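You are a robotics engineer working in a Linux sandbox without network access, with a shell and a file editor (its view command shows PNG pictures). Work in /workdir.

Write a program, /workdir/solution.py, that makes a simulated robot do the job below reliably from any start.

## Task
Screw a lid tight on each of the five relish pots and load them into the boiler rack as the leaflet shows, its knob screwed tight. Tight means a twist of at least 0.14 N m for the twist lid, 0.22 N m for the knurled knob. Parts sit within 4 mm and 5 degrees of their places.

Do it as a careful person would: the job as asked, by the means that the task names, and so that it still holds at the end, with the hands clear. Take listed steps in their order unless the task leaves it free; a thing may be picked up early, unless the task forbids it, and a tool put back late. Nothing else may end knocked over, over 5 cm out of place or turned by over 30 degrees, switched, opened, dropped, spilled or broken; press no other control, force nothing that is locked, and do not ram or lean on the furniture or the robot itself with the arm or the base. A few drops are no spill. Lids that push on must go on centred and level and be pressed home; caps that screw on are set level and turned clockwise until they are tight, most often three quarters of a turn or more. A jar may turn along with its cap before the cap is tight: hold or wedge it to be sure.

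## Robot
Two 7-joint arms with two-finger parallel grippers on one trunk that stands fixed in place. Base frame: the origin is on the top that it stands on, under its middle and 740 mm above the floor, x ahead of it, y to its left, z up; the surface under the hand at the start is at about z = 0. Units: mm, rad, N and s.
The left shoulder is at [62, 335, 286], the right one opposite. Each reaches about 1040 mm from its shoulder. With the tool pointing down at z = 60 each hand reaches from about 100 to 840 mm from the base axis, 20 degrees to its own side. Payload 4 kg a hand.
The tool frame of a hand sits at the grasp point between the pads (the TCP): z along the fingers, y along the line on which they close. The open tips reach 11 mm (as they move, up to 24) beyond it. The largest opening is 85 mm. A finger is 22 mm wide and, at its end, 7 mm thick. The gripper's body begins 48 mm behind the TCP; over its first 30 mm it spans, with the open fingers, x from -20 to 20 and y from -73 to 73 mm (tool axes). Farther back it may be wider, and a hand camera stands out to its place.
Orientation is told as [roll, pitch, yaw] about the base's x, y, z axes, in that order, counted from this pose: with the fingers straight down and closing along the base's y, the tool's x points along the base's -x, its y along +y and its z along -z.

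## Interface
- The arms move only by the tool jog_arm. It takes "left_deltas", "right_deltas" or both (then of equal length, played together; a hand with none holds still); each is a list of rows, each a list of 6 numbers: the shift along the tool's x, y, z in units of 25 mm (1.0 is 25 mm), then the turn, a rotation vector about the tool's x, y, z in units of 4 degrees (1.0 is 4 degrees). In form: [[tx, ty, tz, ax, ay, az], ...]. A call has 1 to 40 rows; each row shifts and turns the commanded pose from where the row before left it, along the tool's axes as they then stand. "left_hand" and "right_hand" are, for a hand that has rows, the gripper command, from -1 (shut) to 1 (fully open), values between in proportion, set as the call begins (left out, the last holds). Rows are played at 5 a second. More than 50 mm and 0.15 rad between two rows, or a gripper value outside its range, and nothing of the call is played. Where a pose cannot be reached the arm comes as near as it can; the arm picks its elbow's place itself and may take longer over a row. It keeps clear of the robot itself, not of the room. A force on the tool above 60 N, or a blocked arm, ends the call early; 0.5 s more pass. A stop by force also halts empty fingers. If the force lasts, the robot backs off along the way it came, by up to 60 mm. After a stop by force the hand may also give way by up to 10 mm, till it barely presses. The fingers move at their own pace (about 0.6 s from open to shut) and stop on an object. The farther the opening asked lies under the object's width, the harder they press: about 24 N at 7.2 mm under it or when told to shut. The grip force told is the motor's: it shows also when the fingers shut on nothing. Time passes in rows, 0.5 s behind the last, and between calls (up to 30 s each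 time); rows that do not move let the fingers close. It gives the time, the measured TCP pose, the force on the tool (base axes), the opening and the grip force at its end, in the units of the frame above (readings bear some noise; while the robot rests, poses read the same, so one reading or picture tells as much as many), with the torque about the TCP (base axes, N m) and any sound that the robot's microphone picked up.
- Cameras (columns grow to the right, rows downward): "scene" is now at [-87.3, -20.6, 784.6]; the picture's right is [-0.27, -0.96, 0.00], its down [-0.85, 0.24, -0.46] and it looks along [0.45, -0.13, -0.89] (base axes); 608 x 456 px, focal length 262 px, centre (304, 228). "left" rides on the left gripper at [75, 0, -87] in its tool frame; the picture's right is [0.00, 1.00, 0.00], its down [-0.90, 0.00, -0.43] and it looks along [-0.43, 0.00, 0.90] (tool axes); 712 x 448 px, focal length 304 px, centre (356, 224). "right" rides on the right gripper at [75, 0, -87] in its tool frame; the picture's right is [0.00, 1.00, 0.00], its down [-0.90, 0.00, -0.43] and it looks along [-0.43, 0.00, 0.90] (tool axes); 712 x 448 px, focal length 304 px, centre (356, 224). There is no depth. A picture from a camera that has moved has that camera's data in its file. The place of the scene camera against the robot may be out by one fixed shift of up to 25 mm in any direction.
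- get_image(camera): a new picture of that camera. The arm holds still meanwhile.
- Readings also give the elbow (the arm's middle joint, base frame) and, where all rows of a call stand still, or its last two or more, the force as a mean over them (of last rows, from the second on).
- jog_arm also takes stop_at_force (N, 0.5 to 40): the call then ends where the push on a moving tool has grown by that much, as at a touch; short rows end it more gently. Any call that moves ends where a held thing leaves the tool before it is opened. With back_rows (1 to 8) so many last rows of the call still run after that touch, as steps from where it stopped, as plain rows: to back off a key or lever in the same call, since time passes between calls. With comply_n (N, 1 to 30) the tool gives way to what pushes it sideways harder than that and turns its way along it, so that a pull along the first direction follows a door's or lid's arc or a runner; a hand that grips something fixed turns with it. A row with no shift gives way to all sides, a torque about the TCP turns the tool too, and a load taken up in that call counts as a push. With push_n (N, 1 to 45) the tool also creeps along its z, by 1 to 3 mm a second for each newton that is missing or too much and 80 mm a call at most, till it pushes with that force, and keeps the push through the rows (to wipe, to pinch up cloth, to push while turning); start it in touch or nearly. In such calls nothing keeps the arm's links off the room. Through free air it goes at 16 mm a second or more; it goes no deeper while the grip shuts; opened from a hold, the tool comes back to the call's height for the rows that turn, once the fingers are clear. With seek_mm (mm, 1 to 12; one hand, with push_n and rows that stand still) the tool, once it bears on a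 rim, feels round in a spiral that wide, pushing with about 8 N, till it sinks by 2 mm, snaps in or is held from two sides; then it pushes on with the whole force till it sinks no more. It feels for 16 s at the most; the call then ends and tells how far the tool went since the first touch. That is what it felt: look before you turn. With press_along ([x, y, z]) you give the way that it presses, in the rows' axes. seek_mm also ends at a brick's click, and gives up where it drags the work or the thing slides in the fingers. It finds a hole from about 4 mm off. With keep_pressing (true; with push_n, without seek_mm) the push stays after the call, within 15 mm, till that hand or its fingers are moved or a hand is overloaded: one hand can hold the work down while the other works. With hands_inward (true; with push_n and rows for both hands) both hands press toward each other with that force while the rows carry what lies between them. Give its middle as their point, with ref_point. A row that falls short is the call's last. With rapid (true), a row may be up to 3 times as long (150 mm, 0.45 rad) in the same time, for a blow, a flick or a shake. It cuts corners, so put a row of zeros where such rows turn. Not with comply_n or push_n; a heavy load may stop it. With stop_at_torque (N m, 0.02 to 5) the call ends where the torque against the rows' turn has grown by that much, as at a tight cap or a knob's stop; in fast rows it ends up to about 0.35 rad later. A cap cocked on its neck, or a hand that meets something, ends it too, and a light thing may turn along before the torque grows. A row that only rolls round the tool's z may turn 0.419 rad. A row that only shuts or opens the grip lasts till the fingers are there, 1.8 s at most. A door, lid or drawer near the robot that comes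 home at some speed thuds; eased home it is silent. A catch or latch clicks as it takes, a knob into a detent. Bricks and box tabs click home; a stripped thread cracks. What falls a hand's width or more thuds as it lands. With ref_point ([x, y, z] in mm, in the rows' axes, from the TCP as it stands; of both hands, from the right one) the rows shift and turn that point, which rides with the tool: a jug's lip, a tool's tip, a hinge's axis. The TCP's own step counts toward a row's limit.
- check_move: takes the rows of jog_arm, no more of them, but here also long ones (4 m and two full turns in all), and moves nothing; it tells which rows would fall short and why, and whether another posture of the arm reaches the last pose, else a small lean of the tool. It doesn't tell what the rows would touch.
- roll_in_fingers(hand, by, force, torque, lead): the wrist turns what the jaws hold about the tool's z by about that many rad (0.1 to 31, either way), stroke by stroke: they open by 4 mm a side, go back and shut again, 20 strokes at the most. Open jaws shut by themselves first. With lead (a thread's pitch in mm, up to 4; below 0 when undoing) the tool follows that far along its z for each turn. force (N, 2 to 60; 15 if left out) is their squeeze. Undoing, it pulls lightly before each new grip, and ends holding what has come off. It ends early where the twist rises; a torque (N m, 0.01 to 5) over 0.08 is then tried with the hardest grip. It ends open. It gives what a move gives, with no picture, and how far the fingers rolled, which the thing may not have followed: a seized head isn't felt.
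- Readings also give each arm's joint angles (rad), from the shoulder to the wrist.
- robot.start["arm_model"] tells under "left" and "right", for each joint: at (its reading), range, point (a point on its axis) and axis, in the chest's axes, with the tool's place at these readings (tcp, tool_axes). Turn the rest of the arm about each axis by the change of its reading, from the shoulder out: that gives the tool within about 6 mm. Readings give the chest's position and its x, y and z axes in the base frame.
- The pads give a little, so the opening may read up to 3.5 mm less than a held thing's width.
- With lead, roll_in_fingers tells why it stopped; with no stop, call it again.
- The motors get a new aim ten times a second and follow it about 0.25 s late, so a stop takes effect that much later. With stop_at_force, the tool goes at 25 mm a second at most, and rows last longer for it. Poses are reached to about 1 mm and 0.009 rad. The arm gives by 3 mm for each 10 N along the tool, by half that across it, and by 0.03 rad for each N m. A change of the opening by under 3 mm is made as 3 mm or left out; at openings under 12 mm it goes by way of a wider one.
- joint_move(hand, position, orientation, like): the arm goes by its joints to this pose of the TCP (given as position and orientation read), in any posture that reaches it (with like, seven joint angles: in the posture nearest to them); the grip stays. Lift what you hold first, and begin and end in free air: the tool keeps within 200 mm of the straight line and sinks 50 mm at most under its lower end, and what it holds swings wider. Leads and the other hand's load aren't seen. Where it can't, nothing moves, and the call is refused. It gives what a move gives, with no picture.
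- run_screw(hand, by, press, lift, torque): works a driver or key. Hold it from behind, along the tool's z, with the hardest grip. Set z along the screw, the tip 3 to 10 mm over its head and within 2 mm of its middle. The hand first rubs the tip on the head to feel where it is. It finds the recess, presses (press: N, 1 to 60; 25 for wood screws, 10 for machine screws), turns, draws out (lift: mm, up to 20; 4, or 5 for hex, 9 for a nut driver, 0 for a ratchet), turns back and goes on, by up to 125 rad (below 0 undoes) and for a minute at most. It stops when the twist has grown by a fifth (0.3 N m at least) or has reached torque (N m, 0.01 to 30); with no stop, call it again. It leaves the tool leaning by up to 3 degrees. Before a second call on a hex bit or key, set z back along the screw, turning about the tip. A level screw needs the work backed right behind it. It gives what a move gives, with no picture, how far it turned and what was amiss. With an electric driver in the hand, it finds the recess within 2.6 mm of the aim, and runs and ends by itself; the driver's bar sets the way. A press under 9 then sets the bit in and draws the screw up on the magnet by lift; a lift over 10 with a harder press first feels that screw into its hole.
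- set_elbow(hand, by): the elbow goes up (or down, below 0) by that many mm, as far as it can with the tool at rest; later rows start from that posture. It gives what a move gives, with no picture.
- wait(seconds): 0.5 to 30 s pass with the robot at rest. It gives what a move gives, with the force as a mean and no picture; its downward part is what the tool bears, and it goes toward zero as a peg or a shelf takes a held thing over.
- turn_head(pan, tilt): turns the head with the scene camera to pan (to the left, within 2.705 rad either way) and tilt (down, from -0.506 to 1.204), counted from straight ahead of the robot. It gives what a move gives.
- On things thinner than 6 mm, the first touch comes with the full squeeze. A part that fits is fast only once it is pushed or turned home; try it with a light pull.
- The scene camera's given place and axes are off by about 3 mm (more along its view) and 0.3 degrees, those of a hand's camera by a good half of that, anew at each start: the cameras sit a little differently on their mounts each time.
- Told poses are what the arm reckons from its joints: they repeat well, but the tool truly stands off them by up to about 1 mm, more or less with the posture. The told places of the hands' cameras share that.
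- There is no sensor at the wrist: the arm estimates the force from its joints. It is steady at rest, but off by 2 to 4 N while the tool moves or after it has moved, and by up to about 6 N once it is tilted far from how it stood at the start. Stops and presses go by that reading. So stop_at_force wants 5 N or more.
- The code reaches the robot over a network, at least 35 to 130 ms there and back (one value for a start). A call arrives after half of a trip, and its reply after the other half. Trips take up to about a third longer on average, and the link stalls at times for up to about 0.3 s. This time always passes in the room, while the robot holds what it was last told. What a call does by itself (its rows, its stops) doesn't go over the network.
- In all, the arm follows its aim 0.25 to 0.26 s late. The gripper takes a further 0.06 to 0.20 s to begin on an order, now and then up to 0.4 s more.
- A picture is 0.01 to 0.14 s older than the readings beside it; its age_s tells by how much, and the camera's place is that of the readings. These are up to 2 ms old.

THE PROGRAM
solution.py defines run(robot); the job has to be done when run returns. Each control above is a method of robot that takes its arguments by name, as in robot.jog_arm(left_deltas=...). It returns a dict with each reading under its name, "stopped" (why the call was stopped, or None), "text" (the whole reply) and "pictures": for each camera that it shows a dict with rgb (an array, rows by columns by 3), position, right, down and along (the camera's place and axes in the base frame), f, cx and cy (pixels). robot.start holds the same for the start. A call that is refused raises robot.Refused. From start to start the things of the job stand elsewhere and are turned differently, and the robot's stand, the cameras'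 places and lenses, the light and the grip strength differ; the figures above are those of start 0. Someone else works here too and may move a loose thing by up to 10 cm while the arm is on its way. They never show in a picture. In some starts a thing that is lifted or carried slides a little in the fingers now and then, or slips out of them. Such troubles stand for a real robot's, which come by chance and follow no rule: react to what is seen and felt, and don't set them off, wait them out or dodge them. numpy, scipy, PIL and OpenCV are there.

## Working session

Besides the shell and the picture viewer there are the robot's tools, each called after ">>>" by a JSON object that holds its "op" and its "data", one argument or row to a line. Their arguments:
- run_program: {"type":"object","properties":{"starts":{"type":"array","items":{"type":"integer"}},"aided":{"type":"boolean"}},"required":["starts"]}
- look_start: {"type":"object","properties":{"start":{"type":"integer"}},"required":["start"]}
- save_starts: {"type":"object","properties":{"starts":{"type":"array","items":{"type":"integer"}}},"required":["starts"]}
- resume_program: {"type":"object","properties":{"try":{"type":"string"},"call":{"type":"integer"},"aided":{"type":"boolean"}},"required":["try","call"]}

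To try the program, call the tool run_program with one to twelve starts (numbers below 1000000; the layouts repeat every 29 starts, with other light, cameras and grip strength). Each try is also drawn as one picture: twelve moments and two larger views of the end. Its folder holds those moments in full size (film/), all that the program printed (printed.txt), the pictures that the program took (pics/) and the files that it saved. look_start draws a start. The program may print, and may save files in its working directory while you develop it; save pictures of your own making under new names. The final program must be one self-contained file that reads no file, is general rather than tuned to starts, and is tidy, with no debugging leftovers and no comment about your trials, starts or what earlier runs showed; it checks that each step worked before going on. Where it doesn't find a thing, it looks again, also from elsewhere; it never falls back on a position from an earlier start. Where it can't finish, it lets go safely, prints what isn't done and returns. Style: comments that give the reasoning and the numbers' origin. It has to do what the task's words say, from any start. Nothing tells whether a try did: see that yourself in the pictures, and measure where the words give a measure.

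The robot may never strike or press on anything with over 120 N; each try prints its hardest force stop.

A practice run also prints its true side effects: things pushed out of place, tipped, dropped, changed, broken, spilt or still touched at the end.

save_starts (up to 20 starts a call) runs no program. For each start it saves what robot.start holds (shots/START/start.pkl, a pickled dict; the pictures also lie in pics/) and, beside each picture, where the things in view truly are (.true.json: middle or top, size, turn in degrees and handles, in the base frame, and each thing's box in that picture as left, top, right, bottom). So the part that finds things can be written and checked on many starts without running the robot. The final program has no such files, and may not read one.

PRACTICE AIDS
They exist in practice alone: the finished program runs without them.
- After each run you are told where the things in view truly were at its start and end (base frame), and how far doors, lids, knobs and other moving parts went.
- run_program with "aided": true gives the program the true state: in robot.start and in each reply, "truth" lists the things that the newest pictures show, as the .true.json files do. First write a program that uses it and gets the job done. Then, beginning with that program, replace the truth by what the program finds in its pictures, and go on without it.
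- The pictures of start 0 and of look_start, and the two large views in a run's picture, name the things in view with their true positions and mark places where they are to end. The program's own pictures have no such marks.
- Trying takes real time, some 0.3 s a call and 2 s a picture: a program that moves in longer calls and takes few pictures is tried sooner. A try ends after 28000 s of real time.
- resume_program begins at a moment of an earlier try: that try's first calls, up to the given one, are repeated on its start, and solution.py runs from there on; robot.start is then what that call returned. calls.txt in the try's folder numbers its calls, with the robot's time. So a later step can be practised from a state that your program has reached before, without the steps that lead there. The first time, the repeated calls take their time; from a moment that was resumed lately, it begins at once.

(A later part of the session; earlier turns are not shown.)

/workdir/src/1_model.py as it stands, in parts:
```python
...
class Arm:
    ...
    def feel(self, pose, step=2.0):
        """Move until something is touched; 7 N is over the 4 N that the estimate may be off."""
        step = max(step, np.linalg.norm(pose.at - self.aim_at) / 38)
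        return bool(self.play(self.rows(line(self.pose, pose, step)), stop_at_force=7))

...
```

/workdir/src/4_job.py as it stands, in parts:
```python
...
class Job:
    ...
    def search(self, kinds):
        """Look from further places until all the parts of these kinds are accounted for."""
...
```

>>> {"op": "run_program", "data": {
  "starts": [27,15,10,11],
  "aided": true
}}

```text
start 27: the program ran to its end; ended at 861 s after 435 calls; force stops 0; side effects: none; picture: runs/018_start27/film.png
truly, at the start (base frame, mm): boiler rack middle [275.0, -17.0, 52.0], turned -97.0 degrees; ring divider middle [444.0, -432.0, 26.0], turned 129.0 degrees; relish pot middle [382.0, 208.0, 34.0], turned -89.0 degrees; relish pot middle [263.0, 148.0, 34.0], turned -80.0 degrees; relish pot middle [160.0, 308.0, 34.0], turned 108.0 degrees; relish pot middle [294.0, 292.0, 34.0], turned 100.0 degrees; relish pot middle [495.0, 245.0, 34.0], turned -122.0 degrees; clamp disc middle [464.0, 392.0, 9.0], turned 25.0 degrees; twist lid middle [225.0, -339.0, 6.0], turned 179.0 degrees; twist lid middle [149.0, -273.0, 6.0], turned -85.0 degrees; twist lid middle [263.0, -180.0, 6.0], turned -108.0 degrees; twist lid middle [400.0, -199.0, 6.0], turned -76.0 degrees; twist lid middle [96.0, -73.0, 6.0], turned -108.0 degrees; knurled knob middle [431.0, -108.0, 17.0], turned 166.0 degrees; leaflet middle [638.0, -30.0, 133.0], turned -94.0 degrees
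truly, at the end (base frame, mm): boiler rack middle [275.0, -16.0, 52.0], turned -98.0 degrees; ring divider middle [274.0, -11.0, 30.0], turned -170.0 degrees; relish pot middle [219.0, -10.0, 38.0], turned -88.0 degrees; relish pot middle [266.0, 39.0, 38.0], turned -127.0 degrees; relish pot middle [324.0, 10.0, 38.0], turned 98.0 degrees; relish pot middle [250.0, -67.0, 38.0], turned -19.0 degrees; relish pot middle [316.0, -55.0, 38.0], turned -171.0 degrees; clamp disc middle [275.0, -17.0, 84.0], turned -42.0 degrees; twist lid middle [324.0, 10.0, 69.0], turned 88.0 degrees; twist lid middle [316.0, -55.0, 69.0], turned -173.0 degrees; twist lid middle [266.0, 39.0, 69.0], turned -148.0 degrees; twist lid middle [250.0, -67.0, 69.0], turned -140.0 degrees; twist lid middle [219.0, -10.0, 69.0], turned 135.0 degrees; knurled knob middle [275.0, -16.0, 110.0], turned -74.0 degrees
table (np.float64(-40.0), np.float64(-640.0)) (np.float64(840.0), np.float64(590.0)) Leaflet(front=array([542.23385118, -23.30337852,   0.        ]), back=array([ 0.99756405, -0.06975647,  0.        ]))
The rack is loaded.

start 15: the program ran to its end; ended at 683 s after 376 calls; force stops 0; side effects: none; picture: runs/018_start15/film.png
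truly, at the start (base frame, mm): boiler rack middle [300.0, 80.0, 52.0], turned -90.0 degrees; ring divider middle [365.0, -324.0, 26.0], turned 136.0 degrees; relish pot middle [421.0, 339.0, 34.0], turned -54.0 degrees; relish pot middle [109.0, 90.0, 34.0], turned 136.0 degrees; relish pot middle [452.0, 223.0, 34.0], turned -90.0 degrees; relish pot middle [149.0, 216.0, 34.0], turned 89.0 degrees; clamp disc middle [483.0, 548.0, 9.0], turned 54.0 degrees; twist lid middle [91.0, -25.0, 6.0], turned -96.0 degrees; twist lid middle [137.0, -203.0, 6.0], turned 155.0 degrees; twist lid middle [282.0, -76.0, 6.0], turned -157.0 degrees; twist lid middle [365.0, -102.0, 6.0], turned -90.0 degrees; twist lid middle [448.0, 71.0, 6.0], turned -12.0 degrees; knurled knob middle [454.0, -80.0, 17.0], turned 156.0 degrees; leaflet middle [621.0, 143.0, 133.0], turned -97.0 degrees
truly, at the end (base frame, mm): boiler rack middle [300.0, 80.0, 52.0], turned -90.0 degrees; ring divider middle [299.0, 86.0, 30.0], turned -164.0 degrees; relish pot middle [345.0, 46.0, 38.0], turned -104.0 degrees; relish pot middle [284.0, 133.0, 38.0], turned 152.0 degrees; relish pot middle [348.0, 113.0, 38.0], turned 23.0 degrees; relish pot middle [282.0, 27.0, 38.0], turned 166.0 degrees; relish pot middle [245.0, 81.0, 38.0], turned 11.0 degrees; clamp disc middle [300.0, 80.0, 84.0], turned -19.0 degrees; twist lid middle [345.0, 46.0, 69.0], turned 169.0 degrees; twist lid middle [348.0, 113.0, 69.0], turned 12.0 degrees; twist lid middle [245.0, 81.0, 69.0], turned 73.0 degrees; twist lid middle [282.0, 27.0, 69.0], turned -154.0 degrees; twist lid middle [284.0, 133.0, 69.0], turned -132.0 degrees; knurled knob middle [300.0, 80.0, 112.0], turned -73.0 degrees
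table (np.float64(-40.0), np.float64(-530.0)) (np.float64(850.0), np.float64(700.0)) Leaflet(front=array([525.71556944, 154.69945697,   0.        ]), back=array([ 0.99254615, -0.12186934,  0.        ]))
The rack is loaded.

start 10: the program ran to its end; ended at 793 s after 418 calls; force stops 0; side effects: none; picture: runs/018_start10/film.png
truly, at the start (base frame, mm): boiler rack middle [499.0, -189.0, 52.0], turned 17.0 degrees; ring divider middle [956.0, -89.0, 26.0], turned -92.0 degrees; relish pot middle [485.0, 0.0, 34.0], turned 103.0 degrees; relish pot middle [77.0, -70.0, 34.0], turned 8.0 degrees; relish pot middle [387.0, -15.0, 34.0], turned 9.0 degrees; relish pot middle [177.0, -295.0, 34.0], turned -90.0 degrees; relish pot middle [272.0, -212.0, 34.0], turned 42.0 degrees; clamp disc middle [221.0, 65.0, 9.0], turned 40.0 degrees; twist lid middle [685.0, -267.0, 6.0], turned 142.0 degrees; twist lid middle [785.0, -223.0, 6.0], turned -48.0 degrees; twist lid middle [585.0, 16.0, 6.0], turned -11.0 degrees; twist lid middle [678.0, -144.0, 6.0], turned 90.0 degrees; twist lid middle [752.0, -106.0, 6.0], turned 102.0 degrees; knurled knob middle [751.0, 23.0, 17.0], turned -25.0 degrees; leaflet middle [580.0, 211.0, 133.0], turned -5.0 degrees
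truly, at the end (base frame, mm): boiler rack middle [499.0, -189.0, 52.0], turned 17.0 degrees; ring divider middle [495.0, -185.0, 30.0], turned -126.0 degrees; relish pot middle [456.0, -155.0, 38.0], turned 96.0 degrees; relish pot middle [557.0, -189.0, 38.0], turned -88.0 degrees; relish pot middle [453.0, -219.0, 38.0], turned 79.0 degrees; relish pot middle [517.0, -242.0, 38.0], turned -18.0 degrees; relish pot middle [516.0, -135.0, 38.0], turned -11.0 degrees; clamp disc middle [500.0, -189.0, 84.0], turned -9.0 degrees; twist lid middle [557.0, -189.0, 69.0], turned 46.0 degrees; twist lid middle [516.0, -135.0, 69.0], turned -89.0 degrees; twist lid middle [456.0, -155.0, 69.0], turned -90.0 degrees; twist lid middle [517.0, -242.0, 69.0], turned -8.0 degrees; twist lid middle [453.0, -219.0, 69.0], turned 12.0 degrees; knurled knob middle [499.0, -189.0, 110.0], turned 59.0 degrees; leaflet middle [580.0, 211.0, 133.0], turned -5.0 degrees
table (np.float64(-80.0), np.float64(-450.0)) (np.float64(1140.0), np.float64(430.0)) Leaflet(front=array([571.6330487 , 115.36530898,   0.        ]), back=array([0.08715574, 0.9961947 , 0.        ]))
The rack is loaded.

start 11: the program ran to its end; ended at 824 s after 407 calls; force stops 0; side effects: none; picture: runs/018_start11/film.png
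truly, at the start (base frame, mm): boiler rack middle [265.0, -98.0, 52.0], turned -89.0 degrees; ring divider middle [144.0, -538.0, 26.0], turned 64.0 degrees; relish pot middle [207.0, 81.0, 34.0], turned 86.0 degrees; relish pot middle [181.0, 306.0, 34.0], turned -68.0 degrees; relish pot middle [464.0, -90.0, 34.0], turned 82.0 degrees; relish pot middle [253.0, 162.0, 34.0], turned 7.0 degrees; relish pot middle [339.0, 83.0, 34.0], turned -56.0 degrees; clamp disc middle [309.0, 303.0, 9.0], turned -94.0 degrees; twist lid middle [221.0, -280.0, 6.0], turned 90.0 degrees; twist lid middle [320.0, -265.0, 6.0], turned 50.0 degrees; twist lid middle [426.0, -279.0, 6.0], turned -130.0 degrees; twist lid middle [377.0, -410.0, 6.0], turned 58.0 degrees; twist lid middle [41.0, -190.0, 6.0], turned -15.0 degrees; knurled knob middle [336.0, -519.0, 17.0], turned 78.0 degrees; leaflet middle [627.0, -200.0, 133.0], turned -87.0 degrees
truly, at the end (base frame, mm): boiler rack middle [266.0, -100.0, 52.0], turned -89.0 degrees; ring divider middle [264.0, -94.0, 30.0], turned -161.0 degrees; relish pot middle [248.0, -46.0, 38.0], turned 117.0 degrees; relish pot middle [311.0, -65.0, 38.0], turned -56.0 degrees; relish pot middle [249.0, -153.0, 38.0], turned 113.0 degrees; relish pot middle [312.0, -133.0, 38.0], turned 14.0 degrees; relish pot middle [211.0, -99.0, 38.0], turned -121.0 degrees; clamp disc middle [266.0, -100.0, 84.0], turned -152.0 degrees; twist lid middle [211.0, -99.0, 69.0], turned -23.0 degrees; twist lid middle [248.0, -46.0, 69.0], turned -48.0 degrees; twist lid middle [249.0, -153.0, 69.0], turned -174.0 degrees; twist lid middle [311.0, -65.0, 69.0], turned 5.0 degrees; twist lid middle [312.0, -133.0, 69.0], turned -128.0 degrees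; knurled knob middle [266.0, -100.0, 110.0], turned -94.0 degrees
table (np.float64(-40.0), np.float64(-740.0)) (np.float64(850.0), np.float64(500.0)) Leaflet(front=array([ 531.13156466, -205.0242518 ,    0.        ]), back=array([0.99862953, 0.05233596, 0.        ]))
The rack is loaded.
```

```bash
cd /workdir && grep -h -E "^(=====|>>> [a-z]|END)" runs/018_*/log.txt | cut -c1-250
```

```text
===== finding the parts call 0 real 0 cpu 0
>>> table (np.float64(-80.0), np.float64(-450.0)) (np.float64(1140.0), np.float64(430.0)) Leaflet(front=array([571.6330487 , 115.36530898,   0.        ]), back=array([0.08715574, 0.9961947 , 0.        ]))
===== setting the divider call 34 real 123 cpu 2
===== turning the divider call 53 real 204 cpu 4
===== setting pot 1 call 54 real 205 cpu 4
===== setting pot 2 call 73 real 266 cpu 5
===== setting pot 3 call 89 real 331 cpu 6
===== setting pot 4 call 105 real 398 cpu 7
===== setting pot 5 call 126 real 482 cpu 9
===== setting lid 1 call 147 real 573 cpu 10
===== tightening lid 1 call 165 real 677 cpu 12
===== setting lid 2 call 174 real 729 cpu 12
===== tightening lid 2 call 191 real 832 cpu 13
===== setting lid 3 call 200 real 881 cpu 13
===== tightening lid 3 call 217 real 969 cpu 14
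===== setting lid 4 call 226 real 1017 cpu 14
===== tightening lid 4 call 256 real 1172 cpu 17
===== setting lid 5 call 265 real 1221 cpu 17
===== tightening lid 5 call 298 real 1376 cpu 19
===== setting the disc call 309 real 1423 cpu 19
===== setting the knob call 328 real 1504 cpu 21
===== tightening the knob call 359 real 1646 cpu 24
===== end call 417 real 2112 cpu 25
END R(499,-189,0 y17 t0) V(495,-185,4 y-126 t0) P(456,-155,4 y96 t0) P(453,-219,4 y79 t0) P(517,-242,4 y-18 t0) P(516,-135,4 y-11 t0) D(500,-189,75 y-9 t0) L(557,-189,63 y46 t0) L(516,-135,63 y-89 t0) L(456,-155,63 y-90 t0) L(517,-242,63 y-8 t0) L(45
===== finding the parts call 0 real 0 cpu 0
>>> table (np.float64(-40.0), np.float64(-740.0)) (np.float64(850.0), np.float64(500.0)) Leaflet(front=array([ 531.13156466, -205.0242518 ,    0.        ]), back=array([0.99862953, 0.05233596, 0.        ]))
===== setting the divider call 36 real 138 cpu 2
===== turning the divider call 59 real 301 cpu 4
===== setting pot 1 call 60 real 302 cpu 4
===== setting pot 2 call 76 real 368 cpu 5
===== setting pot 3 call 92 real 432 cpu 7
===== setting pot 4 call 110 real 500 cpu 8
===== setting pot 5 call 128 real 574 cpu 10
===== setting lid 1 call 147 real 657 cpu 11
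===== tightening lid 1 call 169 real 768 cpu 13
===== setting lid 2 call 177 real 806 cpu 13
===== tightening lid 2 call 198 real 932 cpu 14
===== setting lid 3 call 209 real 987 cpu 14
===== tightening lid 3 call 231 real 1111 cpu 16
===== setting lid 4 call 241 real 1159 cpu 16
===== tightening lid 4 call 263 real 1274 cpu 17
===== setting lid 5 call 272 real 1330 cpu 17
===== tightening lid 5 call 295 real 1456 cpu 19
===== setting the disc call 304 real 1501 cpu 19
===== setting the knob call 327 real 1590 cpu 21
===== tightening the knob call 348 real 1711 cpu 22
===== end call 406 real 2214 cpu 23
END R(266,-100,0 y-89 t0) V(264,-94,4 y-161 t0) P(248,-46,4 y117 t0) P(249,-153,4 y113 t0) P(312,-133,4 y14 t0) P(211,-99,4 y-121 t0) D(266,-100,75 y-152 t0) L(211,-99,63 y-23 t0) L(248,-46,63 y-48 t0) L(249,-153,63 y-174 t0) L(311,-65,63 y5 t0) L(31
===== finding the parts call 0 real 0 cpu 0
>>> table (np.float64(-40.0), np.float64(-530.0)) (np.float64(850.0), np.float64(700.0)) Leaflet(front=array([525.71556944, 154.69945697,   0.        ]), back=array([ 0.99254615, -0.12186934,  0.        ]))
===== setting the divider call 35 real 127 cpu 2
===== turning the divider call 54 real 205 cpu 4
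===== setting pot 1 call 55 real 205 cpu 4
===== setting pot 2 call 72 real 260 cpu 5
===== setting pot 3 call 89 real 325 cpu 6
===== setting pot 4 call 108 real 405 cpu 7
===== setting pot 5 call 126 real 478 cpu 9
===== setting lid 1 call 147 real 559 cpu 10
===== tightening lid 1 call 164 real 652 cpu 12
===== setting lid 2 call 175 real 697 cpu 12
===== tightening lid 2 call 195 real 789 cpu 13
===== setting lid 3 call 203 real 833 cpu 13
===== tightening lid 3 call 220 real 933 cpu 14
===== setting lid 4 call 228 real 978 cpu 14
===== tightening lid 4 call 263 real 1150 cpu 17
===== setting lid 5 call 271 real 1190 cpu 18
===== tightening lid 5 call 288 real 1281 cpu 19
===== setting the disc call 296 real 1321 cpu 19
===== setting the knob call 315 real 1401 cpu 20
===== tightening the knob call 335 real 1512 cpu 22
===== end call 375 real 1809 cpu 22
END R(300,80,0 y-90 t0) V(299,86,4 y-164 t0) P(284,133,4 y152 t0) P(348,113,4 y23 t0) P(282,27,4 y166 t0) P(245,81,4 y11 t0) D(300,80,75 y-19 t0) L(345,46,63 y169 t0) L(348,113,63 y12 t0) L(245,81,63 y73 t0) L(282,27,63 y-154 t0) L(284,133,63 y-132 t
===== finding the parts call 0 real 0 cpu 0
>>> table (np.float64(-40.0), np.float64(-640.0)) (np.float64(840.0), np.float64(590.0)) Leaflet(front=array([542.23385118, -23.30337852,   0.        ]), back=array([ 0.99756405, -0.06975647,  0.        ]))
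===== setting the divider call 35 real 129 cpu 2
===== turning the divider call 56 real 219 cpu 4
===== setting pot 1 call 64 real 245 cpu 4
===== setting pot 2 call 82 real 322 cpu 5
===== setting pot 3 call 98 real 387 cpu 7
===== setting pot 4 call 118 real 468 cpu 8
===== setting pot 5 call 137 real 543 cpu 9
===== setting lid 1 call 158 real 635 cpu 11
===== tightening lid 1 call 176 real 737 cpu 12
===== setting lid 2 call 187 real 788 cpu 12
===== tightening lid 2 call 210 real 914 cpu 14
===== setting lid 3 call 218 real 955 cpu 14
===== tightening lid 3 call 239 real 1090 cpu 16
===== setting lid 4 call 249 real 1136 cpu 16
===== tightening lid 4 call 284 real 1313 cpu 18
===== setting lid 5 call 295 real 1362 cpu 18
===== tightening lid 5 call 315 real 1481 cpu 20
===== setting the disc call 326 real 1529 cpu 20
===== setting the knob call 345 real 1611 cpu 21
===== tightening the knob call 376 real 1764 cpu 24
===== end call 434 real 2206 cpu 25
END R(275,-16,0 y-98 t0) V(274,-11,4 y-170 t0) P(219,-10,4 y-88 t0) P(266,39,4 y-127 t0) P(324,10,4 y98 t0) P(250,-67,4 y-19 t0) P(316,-55,4 y-171 t0) D(275,-17,75 y-42 t0) L(324,10,63 y88 t0) L(316,-55,63 y-173 t0) L(266,39,63 y-148 t0) L(250,-67,63
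```

```bash
cd /workdir && cat > dev/lg.py <<'E'
import sys,re
# lg.py log step-regex : compact view of the calls of these steps
on=False
for l in open(sys.argv[1]):
    if l.startswith('====='): on=bool(re.search(sys.argv[2],l))
    if on:
        if len(sys.argv)>3 and not re.search(sys.argv[3],l) and not l.startswith('====='): continue
        l=re.sub(r' q \[[^\]]*\]','',l); l=re.sub(r'STOP stopped in row (\d+) \(\w+ hand\): ',r'STOP r\1 ',l); l=re.sub(r'the force on the tool changed[^\[]*?(  |$| [RVPLDK]\()',r'force\1',l)
        l=re.sub(r"'(left|right)_hand'",'g',l).replace('stop_at_','').replace("'",'')
        print(re.sub(r'\s+',' ',l)[:230])
E
python dev/lg.py runs/018_start15/log.txt "knob" | tail -58
```

```text
319 554.7 l set_knob/fetch/pick/go dz98 a0 {g: 0.22} [454.4, -79.7, 69.7] F [-0.3, 0.7, -0.4] Tz 0.03 w 52.4 0.0 K(454,-80,0 y156 t0) 
320 PIC left set_knob/fetch/pick 
321 557.3 l set_knob/fetch/pick/feel dz32 a0 {force: 7} [454.1, -79.3, 37.3] F [2.5, 0.8, -0.1] Tz -0.04 w 52.4 0.1 K(454,-80,0 y156 t0) 
322 558.5 l set_knob/fetch/pick/grip dz0 a0 {g: -1.0} [454.2, -79.3, 37.6] F [2.4, 0.8, 0.1] Tz -0.05 w 35.6 34.2 K(454,-79,0 y157 t0) 
323 560.0 l set_knob/fetch/pick/go dz-15 a0 [454.2, -79.8, 52.9] F [1.1, 1.6, -1.9] Tz -0.08 w 35.6 33.6 K(454,-80,15 y157 t0) 
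325 565.4 l set_knob/bring/travel/take_way dz-142 a-97 [299.7, 79.6, 195.4] F [0.4, 1.9, -0.9] Tz -0.11 w 35.6 33.4 
326 PIC left set_knob/bring/check_hold 
>>> LOAD knob [0.2 1.2 0.2] tilt 1 ang 0.6 
327 567.0 l set_knob/insert/go dz48 a-0 [300.2, 80.2, 148.4] F [0.9, 1.8, -1.9] Tz 0.07 w 35.6 33.9 
328 568.2 l set_knob/insert/go dz0 a0 [300.3, 80.1, 148.5] F [0.9, 1.8, -1.8] Tz 0.06 w 35.6 33.7 
329 569.3 l set_knob/insert/go dz0 a0 [300.2, 80.1, 147.3] F [0.8, 1.5, -1.8] Tz -0.06 w 35.6 33.7 
330 571.1 l set_knob/insert/feel dz12 a-0 {force: 7} [300.2, 79.1, 138.2] F [1.1, 0.5, 4.6] Tz -0.05 w 35.6 34.0 R(300,80,0 y-90 t0) V(299,86,4 y-164 t0) D(300,80,75 y-19 t0) K(300,80,101 y-106 t0) 
331 572.7 l set_knob/press dz0 a0 {push_n: 5} [300.2, 79.1, 138.2] F [0.7, 0.6, 4.6] Tz -0.05 w 35.6 33.9 R(300,80,0 y-90 t0) V(299,86,4 y-164 t0) D(300,80,75 y-19 t0) K(300,80,101 y-106 t0) 
332 579.0 l set_knob/spin dz0 a225 {push_n: 5} [300.7, 79.4, 137.4] F [2.3, 2.0, 4.4] Tz 0.01 w 35.6 33.0 R(300,80,0 y-90 t0) V(299,86,4 y-164 t0) D(300,80,75 y-19 t0) K(300,80,100 y30 t0) 
333 580.4 l set_knob/feel dz-7 a0 {force: 7} [300.7, 79.4, 137.4] F [0.9, 1.1, -0.6] Tz -0.02 w 35.6 34.1 STOP r4 force R(300,80,0 y-90 t0) V(299,86,4 y-164 t0) D(300,80,75 y-19 t0) K(300,80,100 y30 t0) 
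334 581.5 l set_knob/go dz-1 a0 [300.7, 79.4, 137.4] F [3.5, 0.5, -3.8] Tz -0.03 w 35.6 34.0 R(300,80,0 y-90 t0) V(299,86,4 y-164 t0) D(300,80,75 y-19 t0) K(300,80,100 y30 t0) 
335 583.1 l set_knob/let_go/grip dz0 a0 {g: 0.13} [300.7, 79.4, 137.3] F [0.3, 1.1, -1.0] Tz 0.01 w 48.0 0.0 R(300,80,0 y-90 t0) V(299,86,4 y-164 t0) D(300,80,75 y-19 t0) K(300,80,100 y30 t0) 
===== tightening the knob call 335 real 1512 cpu 22 
336 586.7 l tighten_knob/spin dz0 a-225 [299.8, 79.2, 138.2] F [0.9, 0.4, -0.7] Tz 0.01 w 48.0 0.2 R(300,80,0 y-90 t0) V(299,86,4 y-164 t0) D(300,80,75 y-19 t0) K(300,80,100 y30 t0) 
337 589.6 l set_e tighten_knob/lift_elbow dz0 a0 {by: 300} [300.1, 79.1, 138.2] F [-1.0, 0.8, -0.8] Tz 0.09 w 48.0 0.0 [left hand out of reach, approached as far as the arm can: row 1] R(300,80,0 y-90 t0) V(299,86,4 y-164 t0) D(30
338 590.8 l tighten_knob/go dz1 a-0 [299.9, 80.2, 137.1] F [-0.2, 0.8, -0.5] Tz -0.07 w 48.0 0.2 R(300,80,0 y-90 t0) V(299,86,4 y-164 t0) D(300,80,75 y-19 t0) K(300,80,100 y30 t0) 
339 592.2 l tighten_knob/grip dz0 a0 {g: -1.0} [300.7, 79.9, 137.5] F [2.3, 0.7, -0.6] Tz -0.05 w 35.6 33.5 R(300,80,0 y-90 t0) V(299,86,4 y-164 t0) D(300,80,75 y-19 t0) K(300,80,100 y29 t0) 
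340 597.4 l tighten_knob/spin dz0 a225 {torque: 0.3} [300.0, 79.2, 136.5] F [0.6, -1.9, -1.6] Tz 0.06 w 35.6 33.5 R(300,80,0 y-90 t0) V(299,86,4 y-164 t0) D(300,80,75 y-19 t0) K(300,80,99 y165 t0) 
341 598.6 l tighten_knob/grip dz0 a0 {g: 0.13} [299.7, 80.3, 137.3] F [0.4, 1.0, -1.8] Tz 0.0 w 48.0 0.0 R(300,80,0 y-90 t0) V(299,86,4 y-164 t0) D(300,80,75 y-19 t0) K(300,80,99 y165 t0) 
342 602.1 l tighten_knob/spin dz0 a-225 [300.8, 80.0, 137.3] F [1.0, 1.8, -0.9] Tz -0.08 w 48.0 0.0 R(300,80,0 y-90 t0) V(299,86,4 y-164 t0) D(300,80,75 y-19 t0) K(300,80,99 y165 t0) 
343 604.7 l set_e tighten_knob/lift_elbow dz0 a0 {by: 300} [300.3, 79.8, 137.4] F [0.3, 2.4, -0.5] Tz -0.06 w 48.0 0.1 [left hand out of reach, approached as far as the arm can: row 1] R(300,80,0 y-90 t0) V(299,86,4 y-164 t0) D(30
344 605.9 l tighten_knob/go dz1 a-0 [301.1, 78.8, 137.4] F [0.5, 2.6, -0.7] Tz -0.06 w 48.0 0.1 R(300,80,0 y-90 t0) V(299,86,4 y-164 t0) D(300,80,75 y-19 t0) K(300,80,99 y165 t0) 
345 607.2 l tighten_knob/grip dz0 a0 {g: -1.0} [300.6, 79.5, 137.2] F [0.9, 2.2, 0.2] Tz -0.11 w 35.6 33.7 R(300,80,0 y-90 t0) V(299,86,4 y-164 t0) D(300,80,75 y-19 t0) K(300,80,99 y165 t0) 
346 613.2 l tighten_knob/spin dz0 a225 {torque: 0.3} [300.3, 79.3, 136.5] F [0.5, 1.7, -1.0] Tz 0.16 w 35.6 34.0 R(300,80,0 y-90 t0) V(299,86,4 y-164 t0) D(300,80,75 y-19 t0) K(300,80,98 y-60 t0) 
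347 614.3 l tighten_knob/grip dz0 a0 {g: 0.13} [300.3, 79.3, 136.5] F [0.3, 1.5, -1.3] Tz 0.12 w 48.0 0.0 R(300,80,0 y-90 t0) V(299,86,4 y-164 t0) D(300,80,75 y-19 t0) K(300,80,98 y-60 t0) 
348 617.9 l tighten_knob/spin dz0 a-225 [301.2, 78.9, 137.1] F [2.3, 0.4, -0.1] Tz -0.14 w 48.0 0.0 R(300,80,0 y-90 t0) V(299,86,4 y-164 t0) D(300,80,75 y-19 t0) K(300,80,98 y-60 t0) 
349 620.8 l set_e tighten_knob/lift_elbow dz0 a0 {by: 300} [300.8, 79.5, 136.4] F [-0.2, 1.2, -0.6] Tz 0.11 w 48.0 0.0 [left hand out of reach, approached as far as the arm can: row 1] R(300,80,0 y-90 t0) V(299,86,4 y-164 t0) D(30
350 621.9 l tighten_knob/go dz0 a0 [300.6, 79.5, 136.2] F [0.0, 1.1, -0.3] Tz 0.1 w 48.0 0.0 R(300,80,0 y-90 t0) V(299,86,4 y-164 t0) D(300,80,75 y-19 t0) K(300,80,98 y-60 t0) 
351 623.6 l tighten_knob/grip dz0 a0 {g: -1.0} [300.4, 79.5, 136.2] F [-0.3, 1.0, -0.4] Tz 0.04 w 35.6 33.0 R(300,80,0 y-90 t0) V(299,86,4 y-164 t0) D(300,80,75 y-19 t0) K(300,80,98 y-60 t0) 
352 629.5 l tighten_knob/spin dz0 a225 {torque: 0.3} [300.3, 79.5, 135.6] F [2.2, 0.2, -0.7] Tz -0.05 w 35.2 33.8 R(300,80,0 y-90 t0) V(299,86,4 y-164 t0) D(300,80,75 y-19 t0) K(300,80,98 y76 t0) 
353 631.6 l tighten_knob/grip dz0 a0 {g: 0.13} [300.3, 79.5, 136.3] F [1.3, 1.0, -0.4] Tz 0.01 w 48.0 0.1 R(300,80,0 y-90 t0) V(299,86,4 y-164 t0) D(300,80,75 y-19 t0) K(300,80,98 y76 t0) 
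354 635.2 l tighten_knob/spin dz0 a-225 [300.0, 78.6, 136.7] F [0.9, 1.2, -0.4] Tz -0.28 w 48.0 0.0 R(300,80,0 y-90 t0) V(299,86,4 y-164 t0) D(300,80,75 y-19 t0) K(300,80,98 y76 t0) 
355 637.8 l set_e tighten_knob/lift_elbow dz0 a0 {by: 300} [300.5, 79.0, 136.5] F [1.4, 0.7, -2.4] Tz -0.09 w 48.0 0.1 [left hand out of reach, approached as far as the arm can: row 1] R(300,80,0 y-90 t0) V(299,86,4 y-164 t0) D(30
356 639.0 l tighten_knob/go dz1 a0 [300.4, 79.2, 135.6] F [1.6, 0.8, -1.9] Tz 0.04 w 48.0 0.0 R(300,80,0 y-90 t0) V(299,86,4 y-164 t0) D(300,80,75 y-19 t0) K(300,80,98 y76 t0) 
357 640.3 l tighten_knob/grip dz0 a0 {g: -1.0} [300.3, 79.2, 135.8] F [1.5, 0.8, -1.4] Tz 0.02 w 35.2 34.1 R(300,80,0 y-90 t0) V(299,86,4 y-164 t0) D(300,80,75 y-19 t0) K(300,80,98 y76 t0) 
358 645.5 l tighten_knob/spin dz0 a225 {torque: 0.3} [300.7, 79.6, 135.0] F [0.9, 0.4, -1.3] Tz -0.08 w 35.2 33.6 R(300,80,0 y-90 t0) V(299,86,4 y-164 t0) D(300,80,75 y-19 t0) K(300,80,97 y-149 t0) 
359 646.7 l tighten_knob/grip dz0 a0 {g: 0.13} [300.7, 79.6, 135.0] F [1.0, 0.4, -1.3] Tz -0.06 w 48.0 0.3 R(300,80,0 y-90 t0) V(299,86,4 y-164 t0) D(300,80,75 y-19 t0) K(300,80,97 y-149 t0) 
360 650.3 l tighten_knob/spin dz0 a-225 [300.6, 79.0, 135.5] F [-0.6, 1.6, -0.3] Tz -0.17 w 48.0 0.1 R(300,80,0 y-90 t0) V(299,86,4 y-164 t0) D(300,80,75 y-19 t0) K(300,80,97 y-149 t0) 
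361 653.1 l set_e tighten_knob/lift_elbow dz0 a0 {by: 300} [300.6, 78.9, 135.6] F [0.4, 0.1, 0.0] Tz 0.11 w 48.0 0.0 [left hand out of reach, approached as far as the arm can: row 1] R(300,80,0 y-90 t0) V(299,86,4 y-164 t0) D(300,
362 654.2 l tighten_knob/go dz1 a-0 [300.4, 80.1, 134.4] F [0.3, -0.1, 0.0] Tz 0.02 w 48.0 0.1 R(300,80,0 y-90 t0) V(299,86,4 y-164 t0) D(300,80,75 y-19 t0) K(300,80,97 y-149 t0) 
363 655.7 l tighten_knob/grip dz0 a0 {g: -1.0} [300.7, 80.0, 134.6] F [0.5, 0.1, 0.2] Tz 0.03 w 35.2 33.8 R(300,80,0 y-90 t0) V(299,86,4 y-164 t0) D(300,80,75 y-19 t0) K(300,80,97 y-149 t0) 
364 660.8 l tighten_knob/spin dz0 a225 {torque: 0.3} [300.0, 79.3, 134.0] F [-2.3, -2.4, -0.4] Tz 0.01 w 35.2 33.6 R(300,80,0 y-90 t0) V(299,86,4 y-164 t0) D(300,80,75 y-19 t0) K(300,80,96 y-14 t0) 
365 662.4 l tighten_knob/grip dz0 a0 {g: 0.13} [300.0, 79.3, 134.0] F [0.4, 0.5, -0.5] Tz 0.04 w 48.0 0.0 R(300,80,0 y-90 t0) V(299,86,4 y-164 t0) D(300,80,75 y-19 t0) K(300,80,96 y-14 t0) 
366 665.9 l tighten_knob/spin dz0 a-225 [300.6, 79.5, 134.7] F [0.4, 1.0, -0.9] Tz -0.09 w 48.0 0.1 R(300,80,0 y-90 t0) V(299,86,4 y-164 t0) D(300,80,75 y-19 t0) K(300,80,96 y-14 t0) 
367 668.3 l set_e tighten_knob/lift_elbow dz0 a0 {by: 300} [300.9, 80.0, 134.3] F [0.5, 0.7, -1.7] Tz -0.16 w 48.0 0.0 [left hand out of reach, approached as far as the arm can: row 1] R(300,80,0 y-90 t0) V(299,86,4 y-164 t0) D(30
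368 669.5 l tighten_knob/go dz1 a0 [300.4, 79.3, 133.5] F [0.0, 1.0, -1.3] Tz -0.24 w 48.0 0.1 R(300,80,0 y-90 t0) V(299,86,4 y-164 t0) D(300,80,75 y-19 t0) K(300,80,96 y-14 t0) 
369 671.4 l tighten_knob/grip dz0 a0 {g: -1.0} [300.4, 79.2, 133.7] F [0.0, 1.1, -1.1] Tz -0.28 w 35.2 33.3 R(300,80,0 y-90 t0) V(299,86,4 y-164 t0) D(300,80,75 y-19 t0) K(300,80,96 y-14 t0) 
370 673.9 l tighten_knob/spin dz0 a225 {torque: 0.3} [300.2, 79.4, 133.5] F [1.0, 1.1, -1.5] Tz -0.17 w 35.2 33.2 STOP r6 the torque grew by the amount asked; the commanded pose is now the measured one R(300,80,0 y-90 t0) V(299,86
371 675.2 l tighten_knob/spin dz0 a5 [300.2, 79.4, 133.5] F [-0.3, 0.6, -1.3] Tz -0.13 w 35.2 32.9 R(300,80,0 y-90 t0) V(299,86,4 y-164 t0) D(300,80,75 y-19 t0) K(300,80,96 y-73 t0) 
372 676.4 l tighten_knob/grip dz0 a0 {g: 0.13} [300.2, 79.4, 133.5] F [0.2, 1.0, -1.4] Tz -0.15 w 48.0 0.1 R(300,80,0 y-90 t0) V(299,86,4 y-164 t0) D(300,80,75 y-19 t0) K(300,80,96 y-73 t0) 
373 678.0 l tighten_knob/go dz-66 a0 [300.4, 79.4, 200.3] F [0.3, 1.8, -1.0] Tz -0.04 w 48.0 0.1 
375 682.6 l finish/park/take_way dz-200 a-18 [403.2, 490.7, 400.1] F [0.8, 0.4, -0.2] Tz -0.31 w 48.0 0.1 
>>> The rack is loaded. 
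```

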